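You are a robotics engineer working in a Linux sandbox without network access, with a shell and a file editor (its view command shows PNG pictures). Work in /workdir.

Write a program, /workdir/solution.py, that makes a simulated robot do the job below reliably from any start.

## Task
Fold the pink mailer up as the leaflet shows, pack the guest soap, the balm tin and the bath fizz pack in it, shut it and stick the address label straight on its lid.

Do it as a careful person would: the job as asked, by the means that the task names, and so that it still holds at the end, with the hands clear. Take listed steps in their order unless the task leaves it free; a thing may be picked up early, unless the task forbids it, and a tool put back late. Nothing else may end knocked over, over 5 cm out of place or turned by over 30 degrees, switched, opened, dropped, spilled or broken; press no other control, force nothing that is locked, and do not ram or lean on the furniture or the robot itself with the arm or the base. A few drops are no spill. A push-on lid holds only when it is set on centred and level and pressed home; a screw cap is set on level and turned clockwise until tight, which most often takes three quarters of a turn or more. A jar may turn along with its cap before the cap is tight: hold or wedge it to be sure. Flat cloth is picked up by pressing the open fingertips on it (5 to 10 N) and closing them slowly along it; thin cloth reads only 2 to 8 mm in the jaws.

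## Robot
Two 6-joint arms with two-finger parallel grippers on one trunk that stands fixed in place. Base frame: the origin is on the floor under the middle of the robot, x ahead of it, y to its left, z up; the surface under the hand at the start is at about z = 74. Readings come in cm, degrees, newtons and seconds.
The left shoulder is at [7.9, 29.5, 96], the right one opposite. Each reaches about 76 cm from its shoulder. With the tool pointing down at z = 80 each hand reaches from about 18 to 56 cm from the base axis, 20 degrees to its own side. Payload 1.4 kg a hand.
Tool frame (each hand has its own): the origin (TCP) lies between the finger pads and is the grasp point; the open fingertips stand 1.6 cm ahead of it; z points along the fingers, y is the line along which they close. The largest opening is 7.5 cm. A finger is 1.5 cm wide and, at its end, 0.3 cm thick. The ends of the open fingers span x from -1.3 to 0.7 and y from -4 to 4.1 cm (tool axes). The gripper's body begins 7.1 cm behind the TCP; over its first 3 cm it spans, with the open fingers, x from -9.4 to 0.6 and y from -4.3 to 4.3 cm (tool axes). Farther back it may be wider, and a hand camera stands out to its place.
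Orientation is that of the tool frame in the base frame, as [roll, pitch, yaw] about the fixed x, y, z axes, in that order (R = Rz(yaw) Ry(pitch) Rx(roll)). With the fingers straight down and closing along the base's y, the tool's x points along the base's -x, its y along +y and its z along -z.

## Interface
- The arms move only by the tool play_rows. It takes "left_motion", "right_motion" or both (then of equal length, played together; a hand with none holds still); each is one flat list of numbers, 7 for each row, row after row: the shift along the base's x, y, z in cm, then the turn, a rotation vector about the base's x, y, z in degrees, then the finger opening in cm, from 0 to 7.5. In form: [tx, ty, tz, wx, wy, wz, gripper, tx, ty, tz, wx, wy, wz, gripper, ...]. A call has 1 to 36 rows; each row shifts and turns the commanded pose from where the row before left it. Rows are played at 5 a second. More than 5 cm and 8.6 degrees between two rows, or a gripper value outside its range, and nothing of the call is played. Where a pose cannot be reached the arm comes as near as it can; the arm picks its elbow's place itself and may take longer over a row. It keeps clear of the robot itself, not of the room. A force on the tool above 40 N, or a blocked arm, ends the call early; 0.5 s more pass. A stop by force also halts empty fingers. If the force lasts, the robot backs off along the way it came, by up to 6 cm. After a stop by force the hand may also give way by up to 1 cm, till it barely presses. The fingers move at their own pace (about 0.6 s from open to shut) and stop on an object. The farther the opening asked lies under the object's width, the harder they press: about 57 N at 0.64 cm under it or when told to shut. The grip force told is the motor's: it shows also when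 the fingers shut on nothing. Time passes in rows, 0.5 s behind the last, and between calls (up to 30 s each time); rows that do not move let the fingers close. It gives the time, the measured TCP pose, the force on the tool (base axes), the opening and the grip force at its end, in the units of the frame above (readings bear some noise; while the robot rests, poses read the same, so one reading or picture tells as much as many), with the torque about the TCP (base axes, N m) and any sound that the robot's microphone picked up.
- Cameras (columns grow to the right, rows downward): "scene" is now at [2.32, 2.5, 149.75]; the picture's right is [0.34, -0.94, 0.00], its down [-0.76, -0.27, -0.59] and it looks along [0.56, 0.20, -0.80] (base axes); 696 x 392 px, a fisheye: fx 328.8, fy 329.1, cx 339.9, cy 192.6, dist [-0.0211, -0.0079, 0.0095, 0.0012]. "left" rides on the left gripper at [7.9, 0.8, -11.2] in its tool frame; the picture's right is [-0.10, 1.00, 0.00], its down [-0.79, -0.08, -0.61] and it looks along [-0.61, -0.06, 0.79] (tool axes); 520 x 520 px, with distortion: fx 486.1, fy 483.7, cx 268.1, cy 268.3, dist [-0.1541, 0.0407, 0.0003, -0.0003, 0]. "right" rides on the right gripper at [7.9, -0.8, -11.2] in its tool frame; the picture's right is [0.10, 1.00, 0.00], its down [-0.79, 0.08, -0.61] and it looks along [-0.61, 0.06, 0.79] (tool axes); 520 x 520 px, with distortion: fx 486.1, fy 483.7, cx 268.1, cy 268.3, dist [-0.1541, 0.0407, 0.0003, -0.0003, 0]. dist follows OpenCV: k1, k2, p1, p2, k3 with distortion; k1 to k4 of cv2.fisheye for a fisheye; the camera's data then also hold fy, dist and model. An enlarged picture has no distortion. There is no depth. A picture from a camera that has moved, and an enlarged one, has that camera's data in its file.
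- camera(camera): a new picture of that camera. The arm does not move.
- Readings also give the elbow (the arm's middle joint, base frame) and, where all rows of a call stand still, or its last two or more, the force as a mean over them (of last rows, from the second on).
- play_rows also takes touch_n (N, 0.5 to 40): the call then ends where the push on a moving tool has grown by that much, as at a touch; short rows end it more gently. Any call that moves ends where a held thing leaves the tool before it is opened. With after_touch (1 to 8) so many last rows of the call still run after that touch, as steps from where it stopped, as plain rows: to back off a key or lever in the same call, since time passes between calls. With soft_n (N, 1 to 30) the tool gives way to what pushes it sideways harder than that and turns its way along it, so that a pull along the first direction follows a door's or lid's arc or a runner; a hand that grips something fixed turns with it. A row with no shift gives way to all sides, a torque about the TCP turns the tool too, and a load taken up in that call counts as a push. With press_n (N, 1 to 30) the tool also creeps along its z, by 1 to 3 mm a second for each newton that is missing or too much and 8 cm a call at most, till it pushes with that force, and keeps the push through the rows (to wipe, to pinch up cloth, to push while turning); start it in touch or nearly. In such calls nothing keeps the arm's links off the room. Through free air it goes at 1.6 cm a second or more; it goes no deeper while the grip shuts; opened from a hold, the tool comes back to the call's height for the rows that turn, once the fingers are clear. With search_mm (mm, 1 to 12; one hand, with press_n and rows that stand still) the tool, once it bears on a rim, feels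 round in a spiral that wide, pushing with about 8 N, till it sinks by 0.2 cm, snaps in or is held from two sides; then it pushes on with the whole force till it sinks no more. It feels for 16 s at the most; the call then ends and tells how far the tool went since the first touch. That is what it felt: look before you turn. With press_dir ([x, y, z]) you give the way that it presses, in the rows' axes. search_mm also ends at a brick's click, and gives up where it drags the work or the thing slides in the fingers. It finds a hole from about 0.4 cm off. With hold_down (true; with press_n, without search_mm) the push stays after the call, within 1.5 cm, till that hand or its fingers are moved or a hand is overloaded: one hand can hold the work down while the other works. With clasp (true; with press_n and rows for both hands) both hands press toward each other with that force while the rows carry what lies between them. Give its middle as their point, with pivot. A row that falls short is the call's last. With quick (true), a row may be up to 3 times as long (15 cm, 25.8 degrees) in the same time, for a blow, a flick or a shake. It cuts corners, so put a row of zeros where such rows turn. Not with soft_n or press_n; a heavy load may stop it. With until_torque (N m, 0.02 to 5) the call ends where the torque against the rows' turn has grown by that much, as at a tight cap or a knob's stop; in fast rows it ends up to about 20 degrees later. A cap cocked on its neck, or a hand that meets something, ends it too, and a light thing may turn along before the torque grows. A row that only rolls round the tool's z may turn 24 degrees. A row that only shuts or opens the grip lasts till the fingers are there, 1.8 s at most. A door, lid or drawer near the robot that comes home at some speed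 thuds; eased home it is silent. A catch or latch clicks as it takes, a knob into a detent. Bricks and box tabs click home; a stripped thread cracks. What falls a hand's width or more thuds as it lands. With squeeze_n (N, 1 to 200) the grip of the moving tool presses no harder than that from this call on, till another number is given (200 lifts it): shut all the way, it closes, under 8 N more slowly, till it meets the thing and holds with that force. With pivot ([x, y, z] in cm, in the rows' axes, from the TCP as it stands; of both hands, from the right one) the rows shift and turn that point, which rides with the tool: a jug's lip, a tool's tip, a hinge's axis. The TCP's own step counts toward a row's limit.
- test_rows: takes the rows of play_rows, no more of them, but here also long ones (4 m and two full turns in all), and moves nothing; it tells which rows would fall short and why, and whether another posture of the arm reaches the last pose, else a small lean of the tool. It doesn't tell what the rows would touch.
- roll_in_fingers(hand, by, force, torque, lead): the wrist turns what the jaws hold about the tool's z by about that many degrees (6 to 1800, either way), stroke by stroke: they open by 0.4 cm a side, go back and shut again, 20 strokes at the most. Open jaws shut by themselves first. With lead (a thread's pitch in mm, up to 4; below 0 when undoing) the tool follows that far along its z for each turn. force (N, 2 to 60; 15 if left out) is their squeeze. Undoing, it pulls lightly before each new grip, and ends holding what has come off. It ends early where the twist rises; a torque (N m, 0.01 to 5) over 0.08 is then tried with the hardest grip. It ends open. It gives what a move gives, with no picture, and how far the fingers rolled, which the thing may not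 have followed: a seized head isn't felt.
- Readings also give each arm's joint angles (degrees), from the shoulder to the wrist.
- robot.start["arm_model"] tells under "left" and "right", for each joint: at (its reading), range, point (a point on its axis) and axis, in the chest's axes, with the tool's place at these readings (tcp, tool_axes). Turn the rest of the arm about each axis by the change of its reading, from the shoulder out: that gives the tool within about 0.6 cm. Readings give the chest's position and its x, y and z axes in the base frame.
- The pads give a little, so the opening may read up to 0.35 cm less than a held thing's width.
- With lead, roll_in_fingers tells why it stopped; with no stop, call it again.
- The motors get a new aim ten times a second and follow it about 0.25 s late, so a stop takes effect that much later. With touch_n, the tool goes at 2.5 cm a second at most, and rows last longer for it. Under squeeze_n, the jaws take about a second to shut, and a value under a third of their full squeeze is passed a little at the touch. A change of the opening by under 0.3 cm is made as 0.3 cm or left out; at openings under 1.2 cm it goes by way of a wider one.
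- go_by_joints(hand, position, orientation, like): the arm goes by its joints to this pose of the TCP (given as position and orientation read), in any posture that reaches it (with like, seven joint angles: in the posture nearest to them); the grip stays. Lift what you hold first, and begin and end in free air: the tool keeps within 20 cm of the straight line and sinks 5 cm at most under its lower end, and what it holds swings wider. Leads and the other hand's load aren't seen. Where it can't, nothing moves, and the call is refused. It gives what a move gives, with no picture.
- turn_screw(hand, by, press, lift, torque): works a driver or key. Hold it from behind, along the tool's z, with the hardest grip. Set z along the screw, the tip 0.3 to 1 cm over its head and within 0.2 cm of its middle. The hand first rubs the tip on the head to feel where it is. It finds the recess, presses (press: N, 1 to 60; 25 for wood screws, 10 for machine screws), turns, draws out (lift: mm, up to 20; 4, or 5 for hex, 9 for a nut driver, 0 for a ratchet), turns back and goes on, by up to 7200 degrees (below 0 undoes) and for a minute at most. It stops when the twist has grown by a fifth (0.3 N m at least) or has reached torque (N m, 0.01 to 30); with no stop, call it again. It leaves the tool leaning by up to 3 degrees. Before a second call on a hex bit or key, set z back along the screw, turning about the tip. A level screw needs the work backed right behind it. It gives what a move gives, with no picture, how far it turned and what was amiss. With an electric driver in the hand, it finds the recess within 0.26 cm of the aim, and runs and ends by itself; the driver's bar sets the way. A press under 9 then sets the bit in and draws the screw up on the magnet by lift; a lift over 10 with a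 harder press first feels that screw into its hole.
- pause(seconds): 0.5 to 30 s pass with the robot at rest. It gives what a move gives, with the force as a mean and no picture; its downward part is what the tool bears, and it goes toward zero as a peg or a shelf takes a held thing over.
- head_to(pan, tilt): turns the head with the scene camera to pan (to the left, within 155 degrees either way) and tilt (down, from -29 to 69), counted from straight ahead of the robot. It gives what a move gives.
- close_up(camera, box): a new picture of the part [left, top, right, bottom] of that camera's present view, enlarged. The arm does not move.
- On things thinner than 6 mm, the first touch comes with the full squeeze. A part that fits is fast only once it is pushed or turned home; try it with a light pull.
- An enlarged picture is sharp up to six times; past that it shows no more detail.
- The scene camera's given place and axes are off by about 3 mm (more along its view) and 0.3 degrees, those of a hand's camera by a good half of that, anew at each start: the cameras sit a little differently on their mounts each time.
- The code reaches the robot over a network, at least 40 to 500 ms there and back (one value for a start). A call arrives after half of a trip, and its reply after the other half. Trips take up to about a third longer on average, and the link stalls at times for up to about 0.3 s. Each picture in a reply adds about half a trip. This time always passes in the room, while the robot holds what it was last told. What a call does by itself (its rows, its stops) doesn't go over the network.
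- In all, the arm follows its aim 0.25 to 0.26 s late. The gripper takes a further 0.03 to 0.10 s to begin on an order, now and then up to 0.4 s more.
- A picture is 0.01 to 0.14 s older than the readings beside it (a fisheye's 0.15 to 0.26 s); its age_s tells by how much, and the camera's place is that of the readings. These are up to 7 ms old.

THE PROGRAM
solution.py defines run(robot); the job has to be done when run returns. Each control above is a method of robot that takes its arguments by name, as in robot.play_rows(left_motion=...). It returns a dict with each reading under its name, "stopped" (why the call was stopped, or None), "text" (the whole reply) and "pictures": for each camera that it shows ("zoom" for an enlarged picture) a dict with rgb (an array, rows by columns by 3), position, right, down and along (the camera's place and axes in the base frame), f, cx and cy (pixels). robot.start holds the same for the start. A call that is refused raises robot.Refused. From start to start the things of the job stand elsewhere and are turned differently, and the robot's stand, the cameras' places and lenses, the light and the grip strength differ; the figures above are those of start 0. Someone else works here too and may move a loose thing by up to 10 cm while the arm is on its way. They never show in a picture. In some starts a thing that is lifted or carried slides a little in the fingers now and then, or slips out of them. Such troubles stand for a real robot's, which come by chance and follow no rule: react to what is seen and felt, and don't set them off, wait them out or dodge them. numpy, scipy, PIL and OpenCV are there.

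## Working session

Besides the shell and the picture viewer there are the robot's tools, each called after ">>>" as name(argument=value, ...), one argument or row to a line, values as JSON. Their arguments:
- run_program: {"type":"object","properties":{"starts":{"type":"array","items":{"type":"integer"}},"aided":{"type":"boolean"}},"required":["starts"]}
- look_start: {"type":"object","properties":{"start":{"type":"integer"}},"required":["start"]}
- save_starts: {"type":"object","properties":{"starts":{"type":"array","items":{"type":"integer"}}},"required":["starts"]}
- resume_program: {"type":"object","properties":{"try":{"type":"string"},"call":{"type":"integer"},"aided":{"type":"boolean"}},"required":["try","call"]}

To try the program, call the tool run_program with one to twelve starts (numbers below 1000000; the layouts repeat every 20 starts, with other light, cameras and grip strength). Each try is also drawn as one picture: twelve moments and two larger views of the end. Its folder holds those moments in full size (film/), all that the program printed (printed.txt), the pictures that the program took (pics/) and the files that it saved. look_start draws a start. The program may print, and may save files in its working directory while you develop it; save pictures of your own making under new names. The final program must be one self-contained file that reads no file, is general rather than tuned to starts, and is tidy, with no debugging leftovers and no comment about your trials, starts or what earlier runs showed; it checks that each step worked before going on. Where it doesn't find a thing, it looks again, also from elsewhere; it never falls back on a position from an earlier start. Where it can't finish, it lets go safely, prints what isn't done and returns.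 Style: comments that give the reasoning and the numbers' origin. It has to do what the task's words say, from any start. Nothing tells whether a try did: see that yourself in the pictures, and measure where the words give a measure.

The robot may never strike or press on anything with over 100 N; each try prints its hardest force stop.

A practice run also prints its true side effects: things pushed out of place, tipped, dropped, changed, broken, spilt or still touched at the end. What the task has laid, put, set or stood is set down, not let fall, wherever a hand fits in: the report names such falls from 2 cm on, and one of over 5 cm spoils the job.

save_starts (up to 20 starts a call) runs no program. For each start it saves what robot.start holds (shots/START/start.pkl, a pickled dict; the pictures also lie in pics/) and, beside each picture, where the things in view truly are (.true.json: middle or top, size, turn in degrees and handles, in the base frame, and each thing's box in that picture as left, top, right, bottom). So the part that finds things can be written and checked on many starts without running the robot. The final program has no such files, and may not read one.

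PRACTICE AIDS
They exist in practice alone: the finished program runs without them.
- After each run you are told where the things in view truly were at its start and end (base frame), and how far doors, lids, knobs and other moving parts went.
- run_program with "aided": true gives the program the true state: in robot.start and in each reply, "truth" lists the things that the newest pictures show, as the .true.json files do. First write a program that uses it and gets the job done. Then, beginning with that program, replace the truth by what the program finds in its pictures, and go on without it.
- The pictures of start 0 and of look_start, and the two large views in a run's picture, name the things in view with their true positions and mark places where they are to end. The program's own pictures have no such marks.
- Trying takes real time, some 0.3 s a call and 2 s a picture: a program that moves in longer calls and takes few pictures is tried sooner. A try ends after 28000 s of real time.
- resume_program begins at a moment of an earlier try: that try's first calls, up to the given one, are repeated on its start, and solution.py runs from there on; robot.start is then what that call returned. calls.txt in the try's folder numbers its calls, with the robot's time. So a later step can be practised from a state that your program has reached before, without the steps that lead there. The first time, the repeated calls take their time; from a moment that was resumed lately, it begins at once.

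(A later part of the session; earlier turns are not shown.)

>>> run_program(
  starts=[22,26,28,29,35,27,30,32],
  aided=true,
)

```text
start 22: the program ran to its end; ended at 156 s after 68 calls; force stops 0; side effects: none; picture: runs/114_start22/film.png
truly, at the start (base frame, cm): pink mailer middle [45.6, -5.5, 74.2], turned -87.0 degrees; guest soap middle [43.8, 33.9, 75.9], turned -94.0 degrees; pink mailer inside top [46.0, -5.5, 74.3], turned -87.0 degrees; balm tin middle [51.6, 33.3, 75.8], turned -94.0 degrees; bath fizz pack middle [59.4, 32.7, 76.0], turned -94.0 degrees; address label middle [48.0, -34.4, 81.5], turned -65.0 degrees; label feeder middle [51.4, -32.7, 77.7], turned -65.0 degrees; pink mailer right inner wall middle [46.6, -22.9, 74.2], turned to -0.0 degrees (shut 90.0, open 0.0); pink mailer right wall top middle [46.4, -20.0, 74.2], turned to -0.0 degrees (shut 90.0, open 0.0); pink mailer right front ear middle [38.1, -16.9, 74.2], turned to 0.0 degrees (shut 90.0, open 0.0); gift board middle [51.6, 33.3, 74.4], turned -94.0 degrees; pink mailer right outer wall middle [46.3, -17.0, 74.2], turned to 0.0 degrees (shut 90.0, open 0.0); pink mailer right back ear middle [54.4, -16.0, 74.2], turned to -0.0 degrees (shut 90.0, open 0.0)
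truly, at the end (base frame, cm): pink mailer middle [45.1, 4.3, 74.2], turned -116.0 degrees; pink mailer inside top [45.5, 4.1, 74.3], turned -116.0 degrees; address label middle [48.0, -34.4, 81.5], turned -65.0 degrees; label feeder middle [51.4, -32.7, 77.7], turned -65.0 degrees; pink mailer left front ear middle [42.5, 17.7, 74.2], turned to 0.3 degrees (shut 90.0, open 0.0); pink mailer right inner wall middle [37.6, -11.4, 74.2], turned to -0.0 degrees (shut 90.0, open 0.0); pink mailer left inner wall middle [52.7, 20.0, 74.2], turned to 0.0 degrees (shut 90.0, open 0.0)
truly, parts that move: pink mailer right inner wall turns from 90 (shut) to 0 (open) degrees: -0 at the start, -0 to -0 on the way, -0 at the end; pink mailer right wall top turns from 90 (shut) to 0 (open) degrees: -0 at the start, -0 to -0 on the way, 0 at the end; pink mailer right front ear turns from 90 (shut) to 0 (open) degrees: 0 at the start, 0 to 0.1 on the way, 0.1 at the end; pink mailer right outer wall turns from 90 (shut) to 0 (open) degrees: 0 at the start, 0 to 0.1 on the way, 0 at the end; pink mailer right back ear turns from 90 (shut) to 0 (open) degrees: -0 at the start, -0 to 0.1 on the way, 0.1 at the end; pink mailer front wall turns from 90 (shut) to 0 (open) degrees: 0.1 at the start, 0.1 to 0.1 on the way, 0.1 at the end; pink mailer left front ear turns from 90 (shut) to 0 (open) degrees: 0.3 at the start, 0.3 to 0.3 on the way, 0.3 at the end; pink mailer back wall turns from 90 (shut) to 0 (open) degrees: 0.3 at the start, 0 to 0.3 on the way, 0.2 at the end

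start 26: the program ran to its end; ended at 1225 s after 532 calls; force stops 0; side effects: none; picture: runs/114_start26/film.png
truly, at the start (base frame, cm): pink mailer middle [23.5, 8.1, 74.1], turned -57.0 degrees; guest soap middle [22.4, 47.4, 75.9], turned -150.0 degrees; pink mailer inside top [23.8, 8.3, 74.3], turned -57.0 degrees; balm tin middle [26.3, 40.7, 75.8], turned -150.0 degrees; bath fizz pack middle [30.3, 34.0, 76.0], turned -150.0 degrees; address label middle [23.6, -27.4, 81.5], turned -115.0 degrees; pink mailer right outer wall middle [29.8, -1.6, 74.1], turned to -0.0 degrees (shut 90.0, open 0.0); gift board middle [26.3, 40.7, 74.4], turned -150.0 degrees; pink mailer back wall middle [30.5, 12.6, 74.1], turned to -0.0 degrees (shut 90.0, open 0.0); pink mailer right wall top middle [31.4, -4.1, 74.1], turned to 0.0 degrees (shut 90.0, open 0.0); pink mailer right back ear middle [36.3, 3.3, 74.1], turned to 0.0 degrees (shut 90.0, open 0.0); pink mailer front wall middle [16.6, 3.5, 74.1], turned to 0.0 degrees (shut 90.0, open 0.0); pink mailer right front ear middle [22.6, -5.6, 74.1], turned to -0.0 degrees (shut 90.0, open 0.0); pink mailer right inner wall middle [33.0, -6.6, 74.1], turned to 0.0 degrees (shut 90.0, open 0.0); pink mailer left outer wall middle [17.2, 17.7, 74.1], turned to -0.0 degrees (shut 90.0, open 0.0); pink mailer right lid wing middle [42.6, 9.0, 74.1], turned to 0.0 degrees (shut 90.0, open 0.0)
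truly, at the end (base frame, cm): pink mailer middle [43.1, 1.1, 74.1], turned -63.0 degrees; address label middle [38.5, -3.7, 78.2], turned -63.0 degrees; label feeder middle [27.0, -29.0, 77.7], turned -115.0 degrees; mailer leaflet middle [59.9, 34.4, 87.3], turned -75.0 degrees; pink mailer left wall top middle [39.3, 8.7, 79.5], turned to 81.6 degrees (shut 90.0, open 0.0); folded blue t-shirt middle [61.7, -37.5, 77.1], turned -89.0 degrees; pink mailer left outer wall middle [39.1, 9.0, 76.8], turned to 89.5 degrees (shut 90.0, open 0.0)
truly, parts that move: pink mailer right outer wall turns from 90 (shut) to 0 (open) degrees: -0 at the start, -1.1 to 90.5 on the way, 89.5 at the end; pink mailer back wall turns from 90 (shut) to 0 (open) degrees: -0 at the start, -0 to 91.4 on the way, 91.2 at the end; pink mailer right wall top turns from 90 (shut) to 0 (open) degrees: 0 at the start, -0.2 to 99.1 on the way, 84.1 at the end; pink mailer right back ear turns from 90 (shut) to 0 (open) degrees: 0 at the start, 0 to 172 on the way, 89.5 at the end; pink mailer front wall turns from 90 (shut) to 0 (open) degrees: 0 at the start, 0 to 151.1 on the way, 89.3 at the end; pink mailer right front ear turns from 90 (shut) to 0 (open) degrees: -0 at the start, -45.8 to 162.6 on the way, 89.5 at the end; pink mailer right inner wall turns from 90 (shut) to 0 (open) degrees: 0 at the start, -0.1 to 97.4 on the way, 95.1 at the end; pink mailer left outer wall turns from 90 (shut) to 0 (open) degrees: -0 at the start, -0.2 to 90.5 on the way, 89.5 at the end

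start 28: the program ran to its end; ended at 978 s after 396 calls; force stops 0; side effects: none; picture: runs/114_start28/film.png
truly, at the start (base frame, cm): pink mailer middle [39.9, 10.6, 74.1], turned -79.0 degrees; guest soap middle [46.0, 48.1, 75.9], turned 107.0 degrees; pink mailer inside top [40.3, 10.7, 74.3], turned -79.0 degrees; balm tin middle [38.5, 45.9, 75.8], turned 106.0 degrees; bath fizz pack middle [31.0, 43.7, 76.0], turned 107.0 degrees; address label middle [37.1, -31.7, 81.5], turned -55.0 degrees; label feeder middle [40.2, -29.5, 77.7], turned -55.0 degrees; gift board middle [38.5, 45.9, 74.4], turned 107.0 degrees; pink mailer right inner wall middle [43.2, -6.5, 74.1], turned to 0.0 degrees (shut 90.0, open 0.0); pink mailer right wall top middle [42.6, -3.6, 74.1], turned to 0.0 degrees (shut 90.0, open 0.0); pink mailer right front ear middle [33.9, -1.7, 74.1], turned to -0.0 degrees (shut 90.0, open 0.0); pink mailer right outer wall middle [42.1, -0.7, 74.1], turned to -0.0 degrees (shut 90.0, open 0.0); pink mailer left inner wall middle [36.7, 27.7, 74.1], turned to 0.0 degrees (shut 90.0, open 0.0); folded blue t-shirt middle [71.7, -37.5, 77.1], turned -89.0 degrees
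truly, at the end (base frame, cm): pink mailer middle [46.6, -1.8, 74.1], turned -80.0 degrees; address label middle [47.3, -5.0, 79.4], turned -80.0 degrees; label feeder middle [40.2, -29.5, 77.7], turned -55.0 degrees
truly, parts that move: pink mailer right inner wall turns from 90 (shut) to 0 (open) degrees: 0 at the start, -0.2 to 109.7 on the way, 96.7 at the end; pink mailer right wall top turns from 90 (shut) to 0 (open) degrees: 0 at the start, -0.3 to 99.1 on the way, 82.4 at the end; pink mailer right front ear turns from 90 (shut) to 0 (open) degrees: -0 at the start, -51.2 to 166.6 on the way, 89.5 at the end; pink mailer right outer wall turns from 90 (shut) to 0 (open) degrees: -0 at the start, -1.2 to 90.5 on the way, 89.5 at the end; pink mailer left inner wall turns from 90 (shut) to 0 (open) degrees: 0 at the start, 0 to 103.1 on the way, 97.6 at the end; pink mailer left wall top turns from 90 (shut) to 0 (open) degrees: 0 at the start, -0.1 to 98.6 on the way, 81.5 at the end; pink mailer left front ear turns from 90 (shut) to 0 (open) degrees: -0 at the start, -51.2 to 166.3 on the way, 89.5 at the end; pink mailer left outer wall turns from 90 (shut) to 0 (open) degrees: -0 at the start, -0.5 to 90.5 on the way, 89.5 at the end

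start 29: the program ran to its end; ended at 853 s after 390 calls; force stops 0; side effects: none; picture: runs/114_start29/film.png
truly, at the start (base frame, cm): pink mailer middle [37.9, -1.9, 74.1], turned -98.0 degrees; guest soap middle [55.3, 22.2, 75.9], turned 57.0 degrees; pink mailer inside top [38.3, -2.0, 74.3], turned -98.0 degrees; balm tin middle [48.8, 26.4, 75.8], turned 57.0 degrees; bath fizz pack middle [42.2, 30.6, 76.0], turned 57.0 degrees; pink mailer right front ear middle [28.3, -11.7, 74.1], turned to -0.0 degrees (shut 90.0, open 0.0); pink mailer right outer wall middle [36.3, -13.3, 74.1], turned to -0.0 degrees (shut 90.0, open 0.0); pink mailer right wall top middle [35.9, -16.3, 74.1], turned to 0.0 degrees (shut 90.0, open 0.0); pink mailer right inner wall middle [35.5, -19.2, 74.1], turned to 0.0 degrees (shut 90.0, open 0.0); pink mailer front wall middle [29.7, -0.8, 74.1], turned to 0.0 degrees (shut 90.0, open 0.0); pink mailer right back ear middle [44.5, -13.9, 74.1], turned to 0.0 degrees (shut 90.0, open 0.0); pink mailer back wall middle [46.1, -3.1, 74.1], turned to -0.0 degrees (shut 90.0, open 0.0); pink mailer left front ear middle [31.3, 10.1, 74.1], turned to -0.0 degrees (shut 90.0, open 0.0); pink mailer right lid wing middle [53.0, -13.7, 74.1], turned to 0.0 degrees (shut 90.0, open 0.0); pink mailer left outer wall middle [39.5, 9.5, 74.1], turned to -0.0 degrees (shut 90.0, open 0.0); pink mailer lid middle [54.2, -4.2, 74.1], turned to -0.0 degrees (shut 90.0, open 0.0)
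truly, at the end (base frame, cm): pink mailer middle [48.4, 3.5, 74.1], turned -88.0 degrees; address label middle [48.3, 1.3, 79.5], turned -89.0 degrees; label feeder middle [38.7, -45.7, 77.7], turned -62.0 degrees; gift board middle [48.8, 26.4, 74.4], turned 57.0 degrees; pink mailer left front ear middle [44.8, 11.9, 76.7], turned to 89.5 degrees (shut 90.0, open 0.0)
truly, parts that move: pink mailer right front ear turns from 90 (shut) to 0 (open) degrees: -0 at the start, -26.6 to 171 on the way, 89.5 at the end; pink mailer right outer wall turns from 90 (shut) to 0 (open) degrees: -0 at the start, -1 to 90.5 on the way, 89.5 at the end; pink mailer right wall top turns from 90 (shut) to 0 (open) degrees: 0 at the start, -0.3 to 98.4 on the way, 81.5 at the end; pink mailer right inner wall turns from 90 (shut) to 0 (open) degrees: 0 at the start, -0.2 to 107.6 on the way, 97.7 at the end; pink mailer front wall turns from 90 (shut) to 0 (open) degrees: 0 at the start, 0 to 145.8 on the way, 89.2 at the end; pink mailer right back ear turns from 90 (shut) to 0 (open) degrees: 0 at the start, 0 to 168.7 on the way, 89.5 at the end; pink mailer back wall turns from 90 (shut) to 0 (open) degrees: -0 at the start, -0 to 91.4 on the way, 91.3 at the end; pink mailer left front ear turns from 90 (shut) to 0 (open) degrees: -0 at the start, -22.4 to 159.6 on the way, 89.5 at the end

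start 35: the program ran to its end; ended at 560 s after 275 calls; force stops 0; side effects: none; picture: runs/114_start35/film.png
truly, at the start (base frame, cm): pink mailer middle [36.5, 9.5, 74.1], turned -104.0 degrees; guest soap middle [56.3, 47.4, 75.9], turned 117.0 degrees; pink mailer inside top [36.9, 9.4, 74.3], turned -104.0 degrees; balm tin middle [49.3, 43.9, 75.8], turned 117.0 degrees; bath fizz pack middle [42.3, 40.4, 76.0], turned 117.0 degrees; pink mailer right front ear middle [25.9, 0.9, 74.1], turned to -0.0 degrees (shut 90.0, open 0.0); pink mailer right outer wall middle [33.7, -1.6, 74.1], turned to -0.0 degrees (shut 90.0, open 0.0); pink mailer right wall top middle [32.9, -4.5, 74.1], turned to 0.0 degrees (shut 90.0, open 0.0); pink mailer right inner wall middle [32.2, -7.3, 74.1], turned to 0.0 degrees (shut 90.0, open 0.0); pink mailer front wall middle [28.5, 11.6, 74.1], turned to 0.0 degrees (shut 90.0, open 0.0); pink mailer right back ear middle [41.7, -3.1, 74.1], turned to 0.0 degrees (shut 90.0, open 0.0); pink mailer back wall middle [44.5, 7.5, 74.1], turned to -0.0 degrees (shut 90.0, open 0.0); pink mailer left front ear middle [31.2, 22.2, 74.1], turned to -0.0 degrees (shut 90.0, open 0.0); pink mailer right lid wing middle [50.2, -3.9, 74.1], turned to 0.0 degrees (shut 90.0, open 0.0); pink mailer left outer wall middle [39.3, 20.7, 74.1], turned to -0.0 degrees (shut 90.0, open 0.0); pink mailer lid middle [52.4, 5.5, 74.1], turned to -0.0 degrees (shut 90.0, open 0.0)
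truly, at the end (base frame, cm): pink mailer middle [38.3, -1.3, 74.2], turned -87.0 degrees; pink mailer inside top [38.7, -1.3, 74.3], turned -87.0 degrees; address label middle [48.4, -28.3, 81.5], turned -63.0 degrees; pink mailer left back ear middle [43.6, 7.7, 77.7], turned to 84.7 degrees (shut 90.0, open 0.0); pink mailer left lid wing middle [51.4, 9.1, 81.6], turned to -1.5 degrees (shut 90.0, open 0.0); pink mailer left outer wall middle [37.7, 10.2, 74.2], turned to 0.2 degrees (shut 90.0, open 0.0); pink mailer left wall top middle [37.5, 13.2, 74.2], turned to -0.2 degrees (shut 90.0, open 0.0); pink mailer back wall middle [45.9, -0.9, 76.0], turned to 44.2 degrees (shut 90.0, open 0.0); pink mailer lid middle [51.8, -0.5, 81.6], turned to -1.5 degrees (shut 90.0, open 0.0); pink mailer left front ear middle [31.3, 9.2, 76.6], turned to -14.3 degrees (shut 90.0, open 0.0); pink mailer left inner wall middle [37.3, 16.1, 74.2], turned to -0.1 degrees (shut 90.0, open 0.0); pink mailer front wall middle [32.5, -1.6, 76.8], turned to 86.1 degrees (shut 90.0, open 0.0); pink mailer tuck flap middle [57.5, -0.2, 86.8], turned to -0.0 degrees (shut 90.0, open 0.0); pink mailer right back ear middle [44.5, -9.6, 77.7], turned to 86.9 degrees (shut 90.0, open 0.0); pink mailer right lid wing middle [52.4, -10.1, 81.7], turned to 0.0 degrees (shut 90.0, open 0.0); pink mailer right outer wall middle [39.0, -12.8, 74.2], turned to 0.8 degrees (shut 90.0, open 0.0)
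truly, parts that move: pink mailer right front ear turns from 90 (shut) to 0 (open) degrees: -0 at the start, -31.7 to 0.7 on the way, -14.4 at the end; pink mailer right outer wall turns from 90 (shut) to 0 (open) degrees: -0 at the start, -0 to 1 on the way, 0.8 at the end; pink mailer right wall top turns from 90 (shut) to 0 (open) degrees: 0 at the start, 0 to 0.2 on the way, 0.2 at the end; pink mailer right inner wall turns from 90 (shut) to 0 (open) degrees: 0 at the start, 0 to 0.1 on the way, 0.1 at the end; pink mailer front wall turns from 90 (shut) to 0 (open) degrees: 0 at the start, 0 to 147.7 on the way, 86.1 at the end; pink mailer right back ear turns from 90 (shut) to 0 (open) degrees: 0 at the start, 0 to 172 on the way, 86.9 at the end; pink mailer back wall turns from 90 (shut) to 0 (open) degrees: -0 at the start, -0 to 89.7 on the way, 44.2 at the end; pink mailer left front ear turns from 90 (shut) to 0 (open) degrees: -0 at the start, -31.7 to 1.4 on the way, -14.3 at the end

start 27: the program ran to its end; ended at 905 s after 394 calls; force stops 0; side effects: none; picture: runs/114_start27/film.png
truly, at the start (base frame, cm): pink mailer middle [26.9, -9.9, 74.1], turned -97.0 degrees; guest soap middle [41.9, 34.3, 75.9], turned 140.0 degrees; pink mailer inside top [27.3, -10.0, 74.3], turned -97.0 degrees; balm tin middle [36.9, 28.3, 75.8], turned 140.0 degrees; bath fizz pack middle [31.9, 22.3, 76.0], turned 140.0 degrees; address label middle [35.5, -37.8, 81.5], turned -72.0 degrees; gift board middle [36.9, 28.3, 74.4], turned 140.0 degrees; pink mailer back wall middle [35.1, -10.9, 74.1], turned to -0.0 degrees (shut 90.0, open 0.0); pink mailer left inner wall middle [29.0, 7.4, 74.1], turned to 0.0 degrees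 (shut 90.0, open 0.0); pink mailer left wall top middle [28.6, 4.5, 74.1], turned to 0.0 degrees (shut 90.0, open 0.0); pink mailer right back ear middle [33.7, -21.8, 74.1], turned to 0.0 degrees (shut 90.0, open 0.0); pink mailer left back ear middle [36.3, 0.0, 74.1], turned to 0.0 degrees (shut 90.0, open 0.0); pink mailer lid middle [43.2, -11.9, 74.1], turned to -0.0 degrees (shut 90.0, open 0.0); pink mailer right outer wall middle [25.5, -21.3, 74.1], turned to -0.0 degrees (shut 90.0, open 0.0); pink mailer left outer wall middle [28.3, 1.5, 74.1], turned to -0.0 degrees (shut 90.0, open 0.0); pink mailer front wall middle [18.7, -8.9, 74.1], turned to 0.0 degrees (shut 90.0, open 0.0)
truly, at the end (base frame, cm): pink mailer middle [47.5, 2.9, 74.1], turned -88.0 degrees; address label middle [47.5, 0.8, 79.4], turned -88.0 degrees; label feeder middle [39.1, -36.6, 77.7], turned -72.0 degrees; pink mailer left front ear middle [44.0, 11.3, 76.7], turned to 89.5 degrees (shut 90.0, open 0.0)
truly, parts that move: pink mailer back wall turns from 90 (shut) to 0 (open) degrees: -0 at the start, -0 to 91.4 on the way, 91.2 at the end; pink mailer left inner wall turns from 90 (shut) to 0 (open) degrees: 0 at the start, -0.7 to 106.4 on the way, 95 at the end; pink mailer left wall top turns from 90 (shut) to 0 (open) degrees: 0 at the start, -0.8 to 99.6 on the way, 84.2 at the end; pink mailer right back ear turns from 90 (shut) to 0 (open) degrees: 0 at the start, 0 to 172 on the way, 89.5 at the end; pink mailer left back ear turns from 90 (shut) to 0 (open) degrees: 0 at the start, 0 to 170.3 on the way, 89.5 at the end; pink mailer lid turns from 90 (shut) to 0 (open) degrees: -0 at the start, -3.8 to 91.2 on the way, 91.2 at the end; pink mailer right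 outer wall turns from 90 (shut) to 0 (open) degrees: -0 at the start, -0.3 to 90.5 on the way, 89.5 at the end; pink mailer left outer wall turns from 90 (shut) to 0 (open) degrees: -0 at the start, -1.4 to 90.5 on the way, 89.5 at the end

start 30: the program ran to its end; ended at 1148 s after 554 calls; force stops 0; side effects: none; picture: runs/114_start30/film.png
truly, at the start (base frame, cm): pink mailer middle [33.3, 0.8, 74.1], turned -117.0 degrees; guest soap middle [58.3, 33.1, 75.9], turned 93.0 degrees; pink mailer inside top [33.6, 0.6, 74.3], turned -117.0 degrees; balm tin middle [50.5, 32.8, 75.8], turned 93.0 degrees; bath fizz pack middle [42.7, 32.5, 76.0], turned 93.0 degrees; address label middle [38.2, -34.5, 81.5], turned -54.0 degrees; pink mailer right outer wall middle [28.1, -9.5, 74.1], turned to -0.0 degrees (shut 90.0, open 0.0); pink mailer right front ear middle [21.0, -5.3, 74.1], turned to -0.0 degrees (shut 90.0, open 0.0); pink mailer left inner wall middle [41.1, 16.3, 74.1], turned to 0.0 degrees (shut 90.0, open 0.0); pink mailer right wall top middle [26.8, -12.2, 74.1], turned to 0.0 degrees (shut 90.0, open 0.0); pink mailer front wall middle [25.9, 4.5, 74.1], turned to 0.0 degrees (shut 90.0, open 0.0); pink mailer left wall top middle [39.8, 13.7, 74.1], turned to 0.0 degrees (shut 90.0, open 0.0); pink mailer left front ear middle [30.9, 14.2, 74.1], turned to -0.0 degrees (shut 90.0, open 0.0); pink mailer right inner wall middle [25.4, -14.8, 74.1], turned to 0.0 degrees (shut 90.0, open 0.0); pink mailer left outer wall middle [38.5, 11.0, 74.1], turned to -0.0 degrees (shut 90.0, open 0.0); pink mailer right back ear middle [35.6, -12.7, 74.1], turned to 0.0 degrees (shut 90.0, open 0.0)
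truly, at the end (base frame, cm): pink mailer middle [50.6, 5.2, 74.2], turned -54.0 degrees; guest soap middle [54.5, 5.4, 75.4], turned 126.0 degrees; pink mailer inside top [50.9, 5.4, 74.3], turned -54.0 degrees; balm tin middle [50.4, 3.1, 75.4], turned 129.0 degrees; bath fizz pack middle [49.4, 9.2, 75.5], turned 35.0 degrees; address label middle [38.2, -34.5, 81.5], turned -54.0 degrees; label feeder middle [41.2, -32.2, 77.7], turned -54.0 degrees; gift board middle [50.5, 32.8, 74.4], turned 93.0 degrees; pink mailer left lid wing middle [46.1, 13.8, 83.2], turned to -5.3 degrees (shut 90.0, open 0.0); pink mailer left wall top middle [45.6, 12.1, 79.4], turned to 95.0 degrees (shut 90.0, open 0.0); pink mailer left outer wall middle [45.5, 12.4, 76.8], turned to 89.5 degrees (shut 90.0, open 0.0)
truly, parts that move: pink mailer right outer wall turns from 90 (shut) to 0 (open) degrees: -0 at the start, -0.5 to 90.5 on the way, 89.5 at the end; pink mailer right front ear turns from 90 (shut) to 0 (open) degrees: -0 at the start, -33.6 to 171.4 on the way, 89.5 at the end; pink mailer left inner wall turns from 90 (shut) to 0 (open) degrees: 0 at the start, 0 to 102.4 on the way, 84.2 at the end; pink mailer right wall top turns from 90 (shut) to 0 (open) degrees: 0 at the start, -0.1 to 96.4 on the way, 94.9 at the end; pink mailer front wall turns from 90 (shut) to 0 (open) degrees: 0 at the start, 0 to 148.1 on the way, 90.1 at the end; pink mailer left wall top turns from 90 (shut) to 0 (open) degrees: 0 at the start, -0.1 to 99.3 on the way, 95 at the end; pink mailer left front ear turns from 90 (shut) to 0 (open) degrees: -0 at the start, -33.6 to 171.3 on the way, 89.5 at the end; pink mailer right inner wall turns from 90 (shut) to 0 (open) degrees: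 0 at the start, 0 to 107.9 on the way, 84.6 at the end

start 32: the program ran to its end; ended at 907 s after 402 calls; force stops 0; side effects: none; picture: runs/114_start32/film.png
truly, at the start (base frame, cm): pink mailer middle [28.5, 4.5, 74.1], turned -94.0 degrees; guest soap middle [41.2, 49.1, 75.9], turned 137.0 degrees; pink mailer inside top [28.9, 4.5, 74.3], turned -94.0 degrees; balm tin middle [35.9, 43.3, 75.8], turned 137.0 degrees; bath fizz pack middle [30.7, 37.6, 76.0], turned 137.0 degrees; address label middle [32.2, -29.0, 81.5], turned -70.0 degrees; pink mailer right outer wall middle [27.8, -7.0, 74.1], turned to -0.0 degrees (shut 90.0, open 0.0); pink mailer right front ear middle [19.7, -5.9, 74.1], turned to -0.0 degrees (shut 90.0, open 0.0); pink mailer right wall top middle [27.6, -10.0, 74.1], turned to 0.0 degrees (shut 90.0, open 0.0); pink mailer front wall middle [20.3, 5.0, 74.1], turned to 0.0 degrees (shut 90.0, open 0.0); pink mailer right back ear middle [36.0, -7.0, 74.1], turned to 0.0 degrees (shut 90.0, open 0.0); pink mailer back wall middle [36.8, 4.0, 74.1], turned to -0.0 degrees (shut 90.0, open 0.0); pink mailer right inner wall middle [27.4, -12.9, 74.1], turned to 0.0 degrees (shut 90.0, open 0.0); pink mailer left outer wall middle [29.3, 16.0, 74.1], turned to -0.0 degrees (shut 90.0, open 0.0); pink mailer left front ear middle [21.1, 16.0, 74.1], turned to -0.0 degrees (shut 90.0, open 0.0); pink mailer right lid wing middle [44.5, -6.2, 74.1], turned to 0.0 degrees (shut 90.0, open 0.0)
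truly, at the end (base frame, cm): pink mailer middle [51.5, -0.8, 74.2], turned -85.0 degrees; guest soap middle [54.5, -3.4, 75.4], turned 97.0 degrees; pink mailer inside top [51.9, -0.8, 74.3], turned -85.0 degrees; balm tin middle [49.6, -3.7, 75.3], turned 104.0 degrees; bath fizz pack middle [52.3, 2.6, 75.5], turned -174.0 degrees; address label middle [32.2, -29.0, 81.5], turned -70.0 degrees; label feeder middle [35.8, -27.7, 77.7], turned -70.0 degrees; mailer leaflet middle [66.9, 38.1, 87.3], turned -91.0 degrees
truly, parts that move: pink mailer right outer wall turns from 90 (shut) to 0 (open) degrees: -0 at the start, -1.2 to 90.5 on the way, 89.5 at the end; pink mailer right front ear turns from 90 (shut) to 0 (open) degrees: -0 at the start, -28.7 to 170.6 on the way, 89.5 at the end; pink mailer right wall top turns from 90 (shut) to 0 (open) degrees: 0 at the start, -0.1 to 99.1 on the way, 83.2 at the end; pink mailer front wall turns from 90 (shut) to 0 (open) degrees: 0 at the start, 0 to 147 on the way, 89.4 at the end; pink mailer right back ear turns from 90 (shut) to 0 (open) degrees: 0 at the start, 0 to 172 on the way, 89.5 at the end; pink mailer back wall turns from 90 (shut) to 0 (open) degrees: -0 at the start, -0 to 91.4 on the way, 90.1 at the end; pink mailer right inner wall turns from 90 (shut) to 0 (open) degrees: 0 at the start, 0 to 99.5 on the way, 96 at the end; pink mailer left outer wall turns from 90 (shut) to 0 (open) degrees: -0 at the start, -0.6 to 90.5 on the way, 89.5 at the end
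```

```bash
cd /workdir && ls && ./S 114 | grep -v SEE | cut -c1-220 | head -150
```

```text
B
D
L
P
Q
S
build.sh
cal.pkl
data.py
dev
dev_bak_095
dev_bak_100
dev_bak_102
dev_bak_105
dev_bak_107
dev_bak_112
dev_bak_113
dry.py
ed.py
mkck.py
mont.py
opt.py
pics
runs
shots
solution.py
start0
terr.py
tlook.py
tthing.py
#### 114_start22 <prepare 42> 
  <run_path>.Failed: could not pull the mailer free back_ears until

#### 114_start26 <prepare 40> 
  Mishap while trying to fold the left back ear: could not lay the mailer out.
 <back_ears 148 LBe94 RBe89> 
 <front 234 B42 F80 LBe87 LFe87 RFe84> <walls 308 B89 F89 RFe90> 
  !! 351 ['stopped in row 1 (left hand): the held thing left the tool; the commanded pose is now the measured one']
  Mishap while trying to pack the balm tin: a move ended early: stopped in row 1 (left hand): the held thing left the tool; the commanded pose is now the measured one.
 <pack_all 372> <wings 422 Lw84 Rw83> 
  lid 90
 <lid 443 Lw89 Lid91 Rw88 flap88> 
  Mishap while trying to stick the label on: the address label is not to be seen.
  Mishap while trying to stick the label on: the address label is not to be seen.
  <run_path>.Failed: could not stick the label on label until

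#### 114_start27 <prepare 40> <back_ears 92 LBe88 RBe91> <front 159 B34 F79 LFe87 RFe87> 
  !! 189 ['the left forearm leant on something, up to 5 N']
  !! 190 ['the left forearm leant on something, up to 4 N']
  !! 191 ['the left forearm leant on something, up to 4 N']
  !! 192 ['the left forearm leant on something, up to 5 N']
  !! 193 ['the left forearm leant on something, up to 5 N']
  !! 194 ['the left forearm leant on something, up to 9 N']
  !! 198 ['the left forearm leant on something, up to 8 N']
  !! 199 ['the left forearm leant on something, up to 7 N']
  !! 203 ['the left forearm leant on something, up to 9 N']
  !! 204 ['the left forearm leant on something, up to 7 N']
  !! 208 ['the left forearm leant on something, up to 9 N']
 <walls 246 B90 F89> <pack_all 294> <wings 345 Lw84 Rw84> 
  lid 87
 <lid 367 Lw89 Lid91 Rw89 flap88> <label 393>
#### 114_start28 <prepare 42> <back_ears 102 LBe88 RBe89> 
 <front 169 B30 F80 LFe87 RFe87> <walls 240 B89 F89> <pack_all 290> 
 <wings 340 Lw85 Rw84> 
  !! 357 ['stopped in row 8 (left hand): the held thing left the tool; the commanded pose is now the measured one']
  lid 90
 <lid 369 Lid91 flap88> <label 395>
#### 114_start29 <prepare 42> <back_ears 103 LBe90 RBe90> 
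 <front 171 B32 F78 LFe82 RFe88> <walls 243 B88 F88 LFe90> 
  route left 14.0 -2.6
 <pack_all 291> <wings 341 Lw84 Rw84> 
  lid 87
 <lid 363 Lw89 Lid91 Rw89 flap88> <label 389>
#### 114_start30 <prepare 42> <back_ears 104 LBe90 RBe90> <front 172 B32 F77 LFe88 RFe88> <walls 258 B89 F89> <pack_all 308> 
  !! 358 ['stopped in row 1 (right hand): the held thing left the tool; the commanded pose is now the measured one']
  Mishap while trying to fold the right wing: could not fold the right wing.
  Mishap while trying to fold the right wing: could not fold the right wing.
 <wings 491 Lw39 Lid8 Rw59> 
  Mishap while trying to shut the lid: the tuck has not bent.
  Mishap while trying to shut the lid: the tuck has not bent.
  <run_path>.Failed: could not shut the lid lid until

#### 114_start32 <prepare 42> <back_ears 84 LBe88 RBe89> 
 <front 153 B32 F78 LFe86 RFe88> <walls 217 B89 F89> 
 <pack_all 267> 
  !! 321 ["left hand out of reach, approached as far as the arm can: row 3 (row 3: the arm would meet the robot's body; short by 2.1 cm and 4.0 degrees)"]
  Mishap while trying to fold the right wing: a move ended early: the arm would meet the robot's body.
 <wings 354 Lw45 Rw84> 
  Mishap while trying to shut the lid: the tuck has not bent.
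  Mishap while trying to shut the lid: the mailer is not to be seen.
  Mishap while trying to shut the lid: the tuck has not bent.
  Mishap while trying to shut the lid: the tuck has not bent.
  <run_path>.Failed: could not shut the lid lid until

#### 114_start35 <prepare 42> <back_ears 103 LBe92 RBe89> 
  Mishap while trying to fold the right front ear: the back wall does not rise.
  The left hand was held up on its way back: the left hand cannot reach [43.1  7.9 88.7].
  The left hand was held up on its way back: the left hand cannot reach [43.1  7.9 88.7].
  Mishap while trying to fold the right front ear: the back wall does not rise.
  The left hand was held up on its way back: the left hand cannot reach [43.1  8.  88.9].
  The left hand was held up on its way back: the left hand cannot reach [43.1  8.  88.9].
  Mishap while trying to fold the right front ear: the back wall does not rise.
  The left hand was held up on its way back: the left hand cannot reach [43.   7.9 89.1].
  The left hand was held up on its way back: the left hand cannot reach [43.   7.9 89.1].
  Mishap while trying to fold the right front ear: the back wall does not rise.
  The left hand was held up on its way back: the left hand cannot reach [43.   7.7 89.2].
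  The left hand was held up on its way back: the left hand cannot reach [43.   7.7 89.2].
  <run_path>.Failed: could not fold the right front ear front until
```

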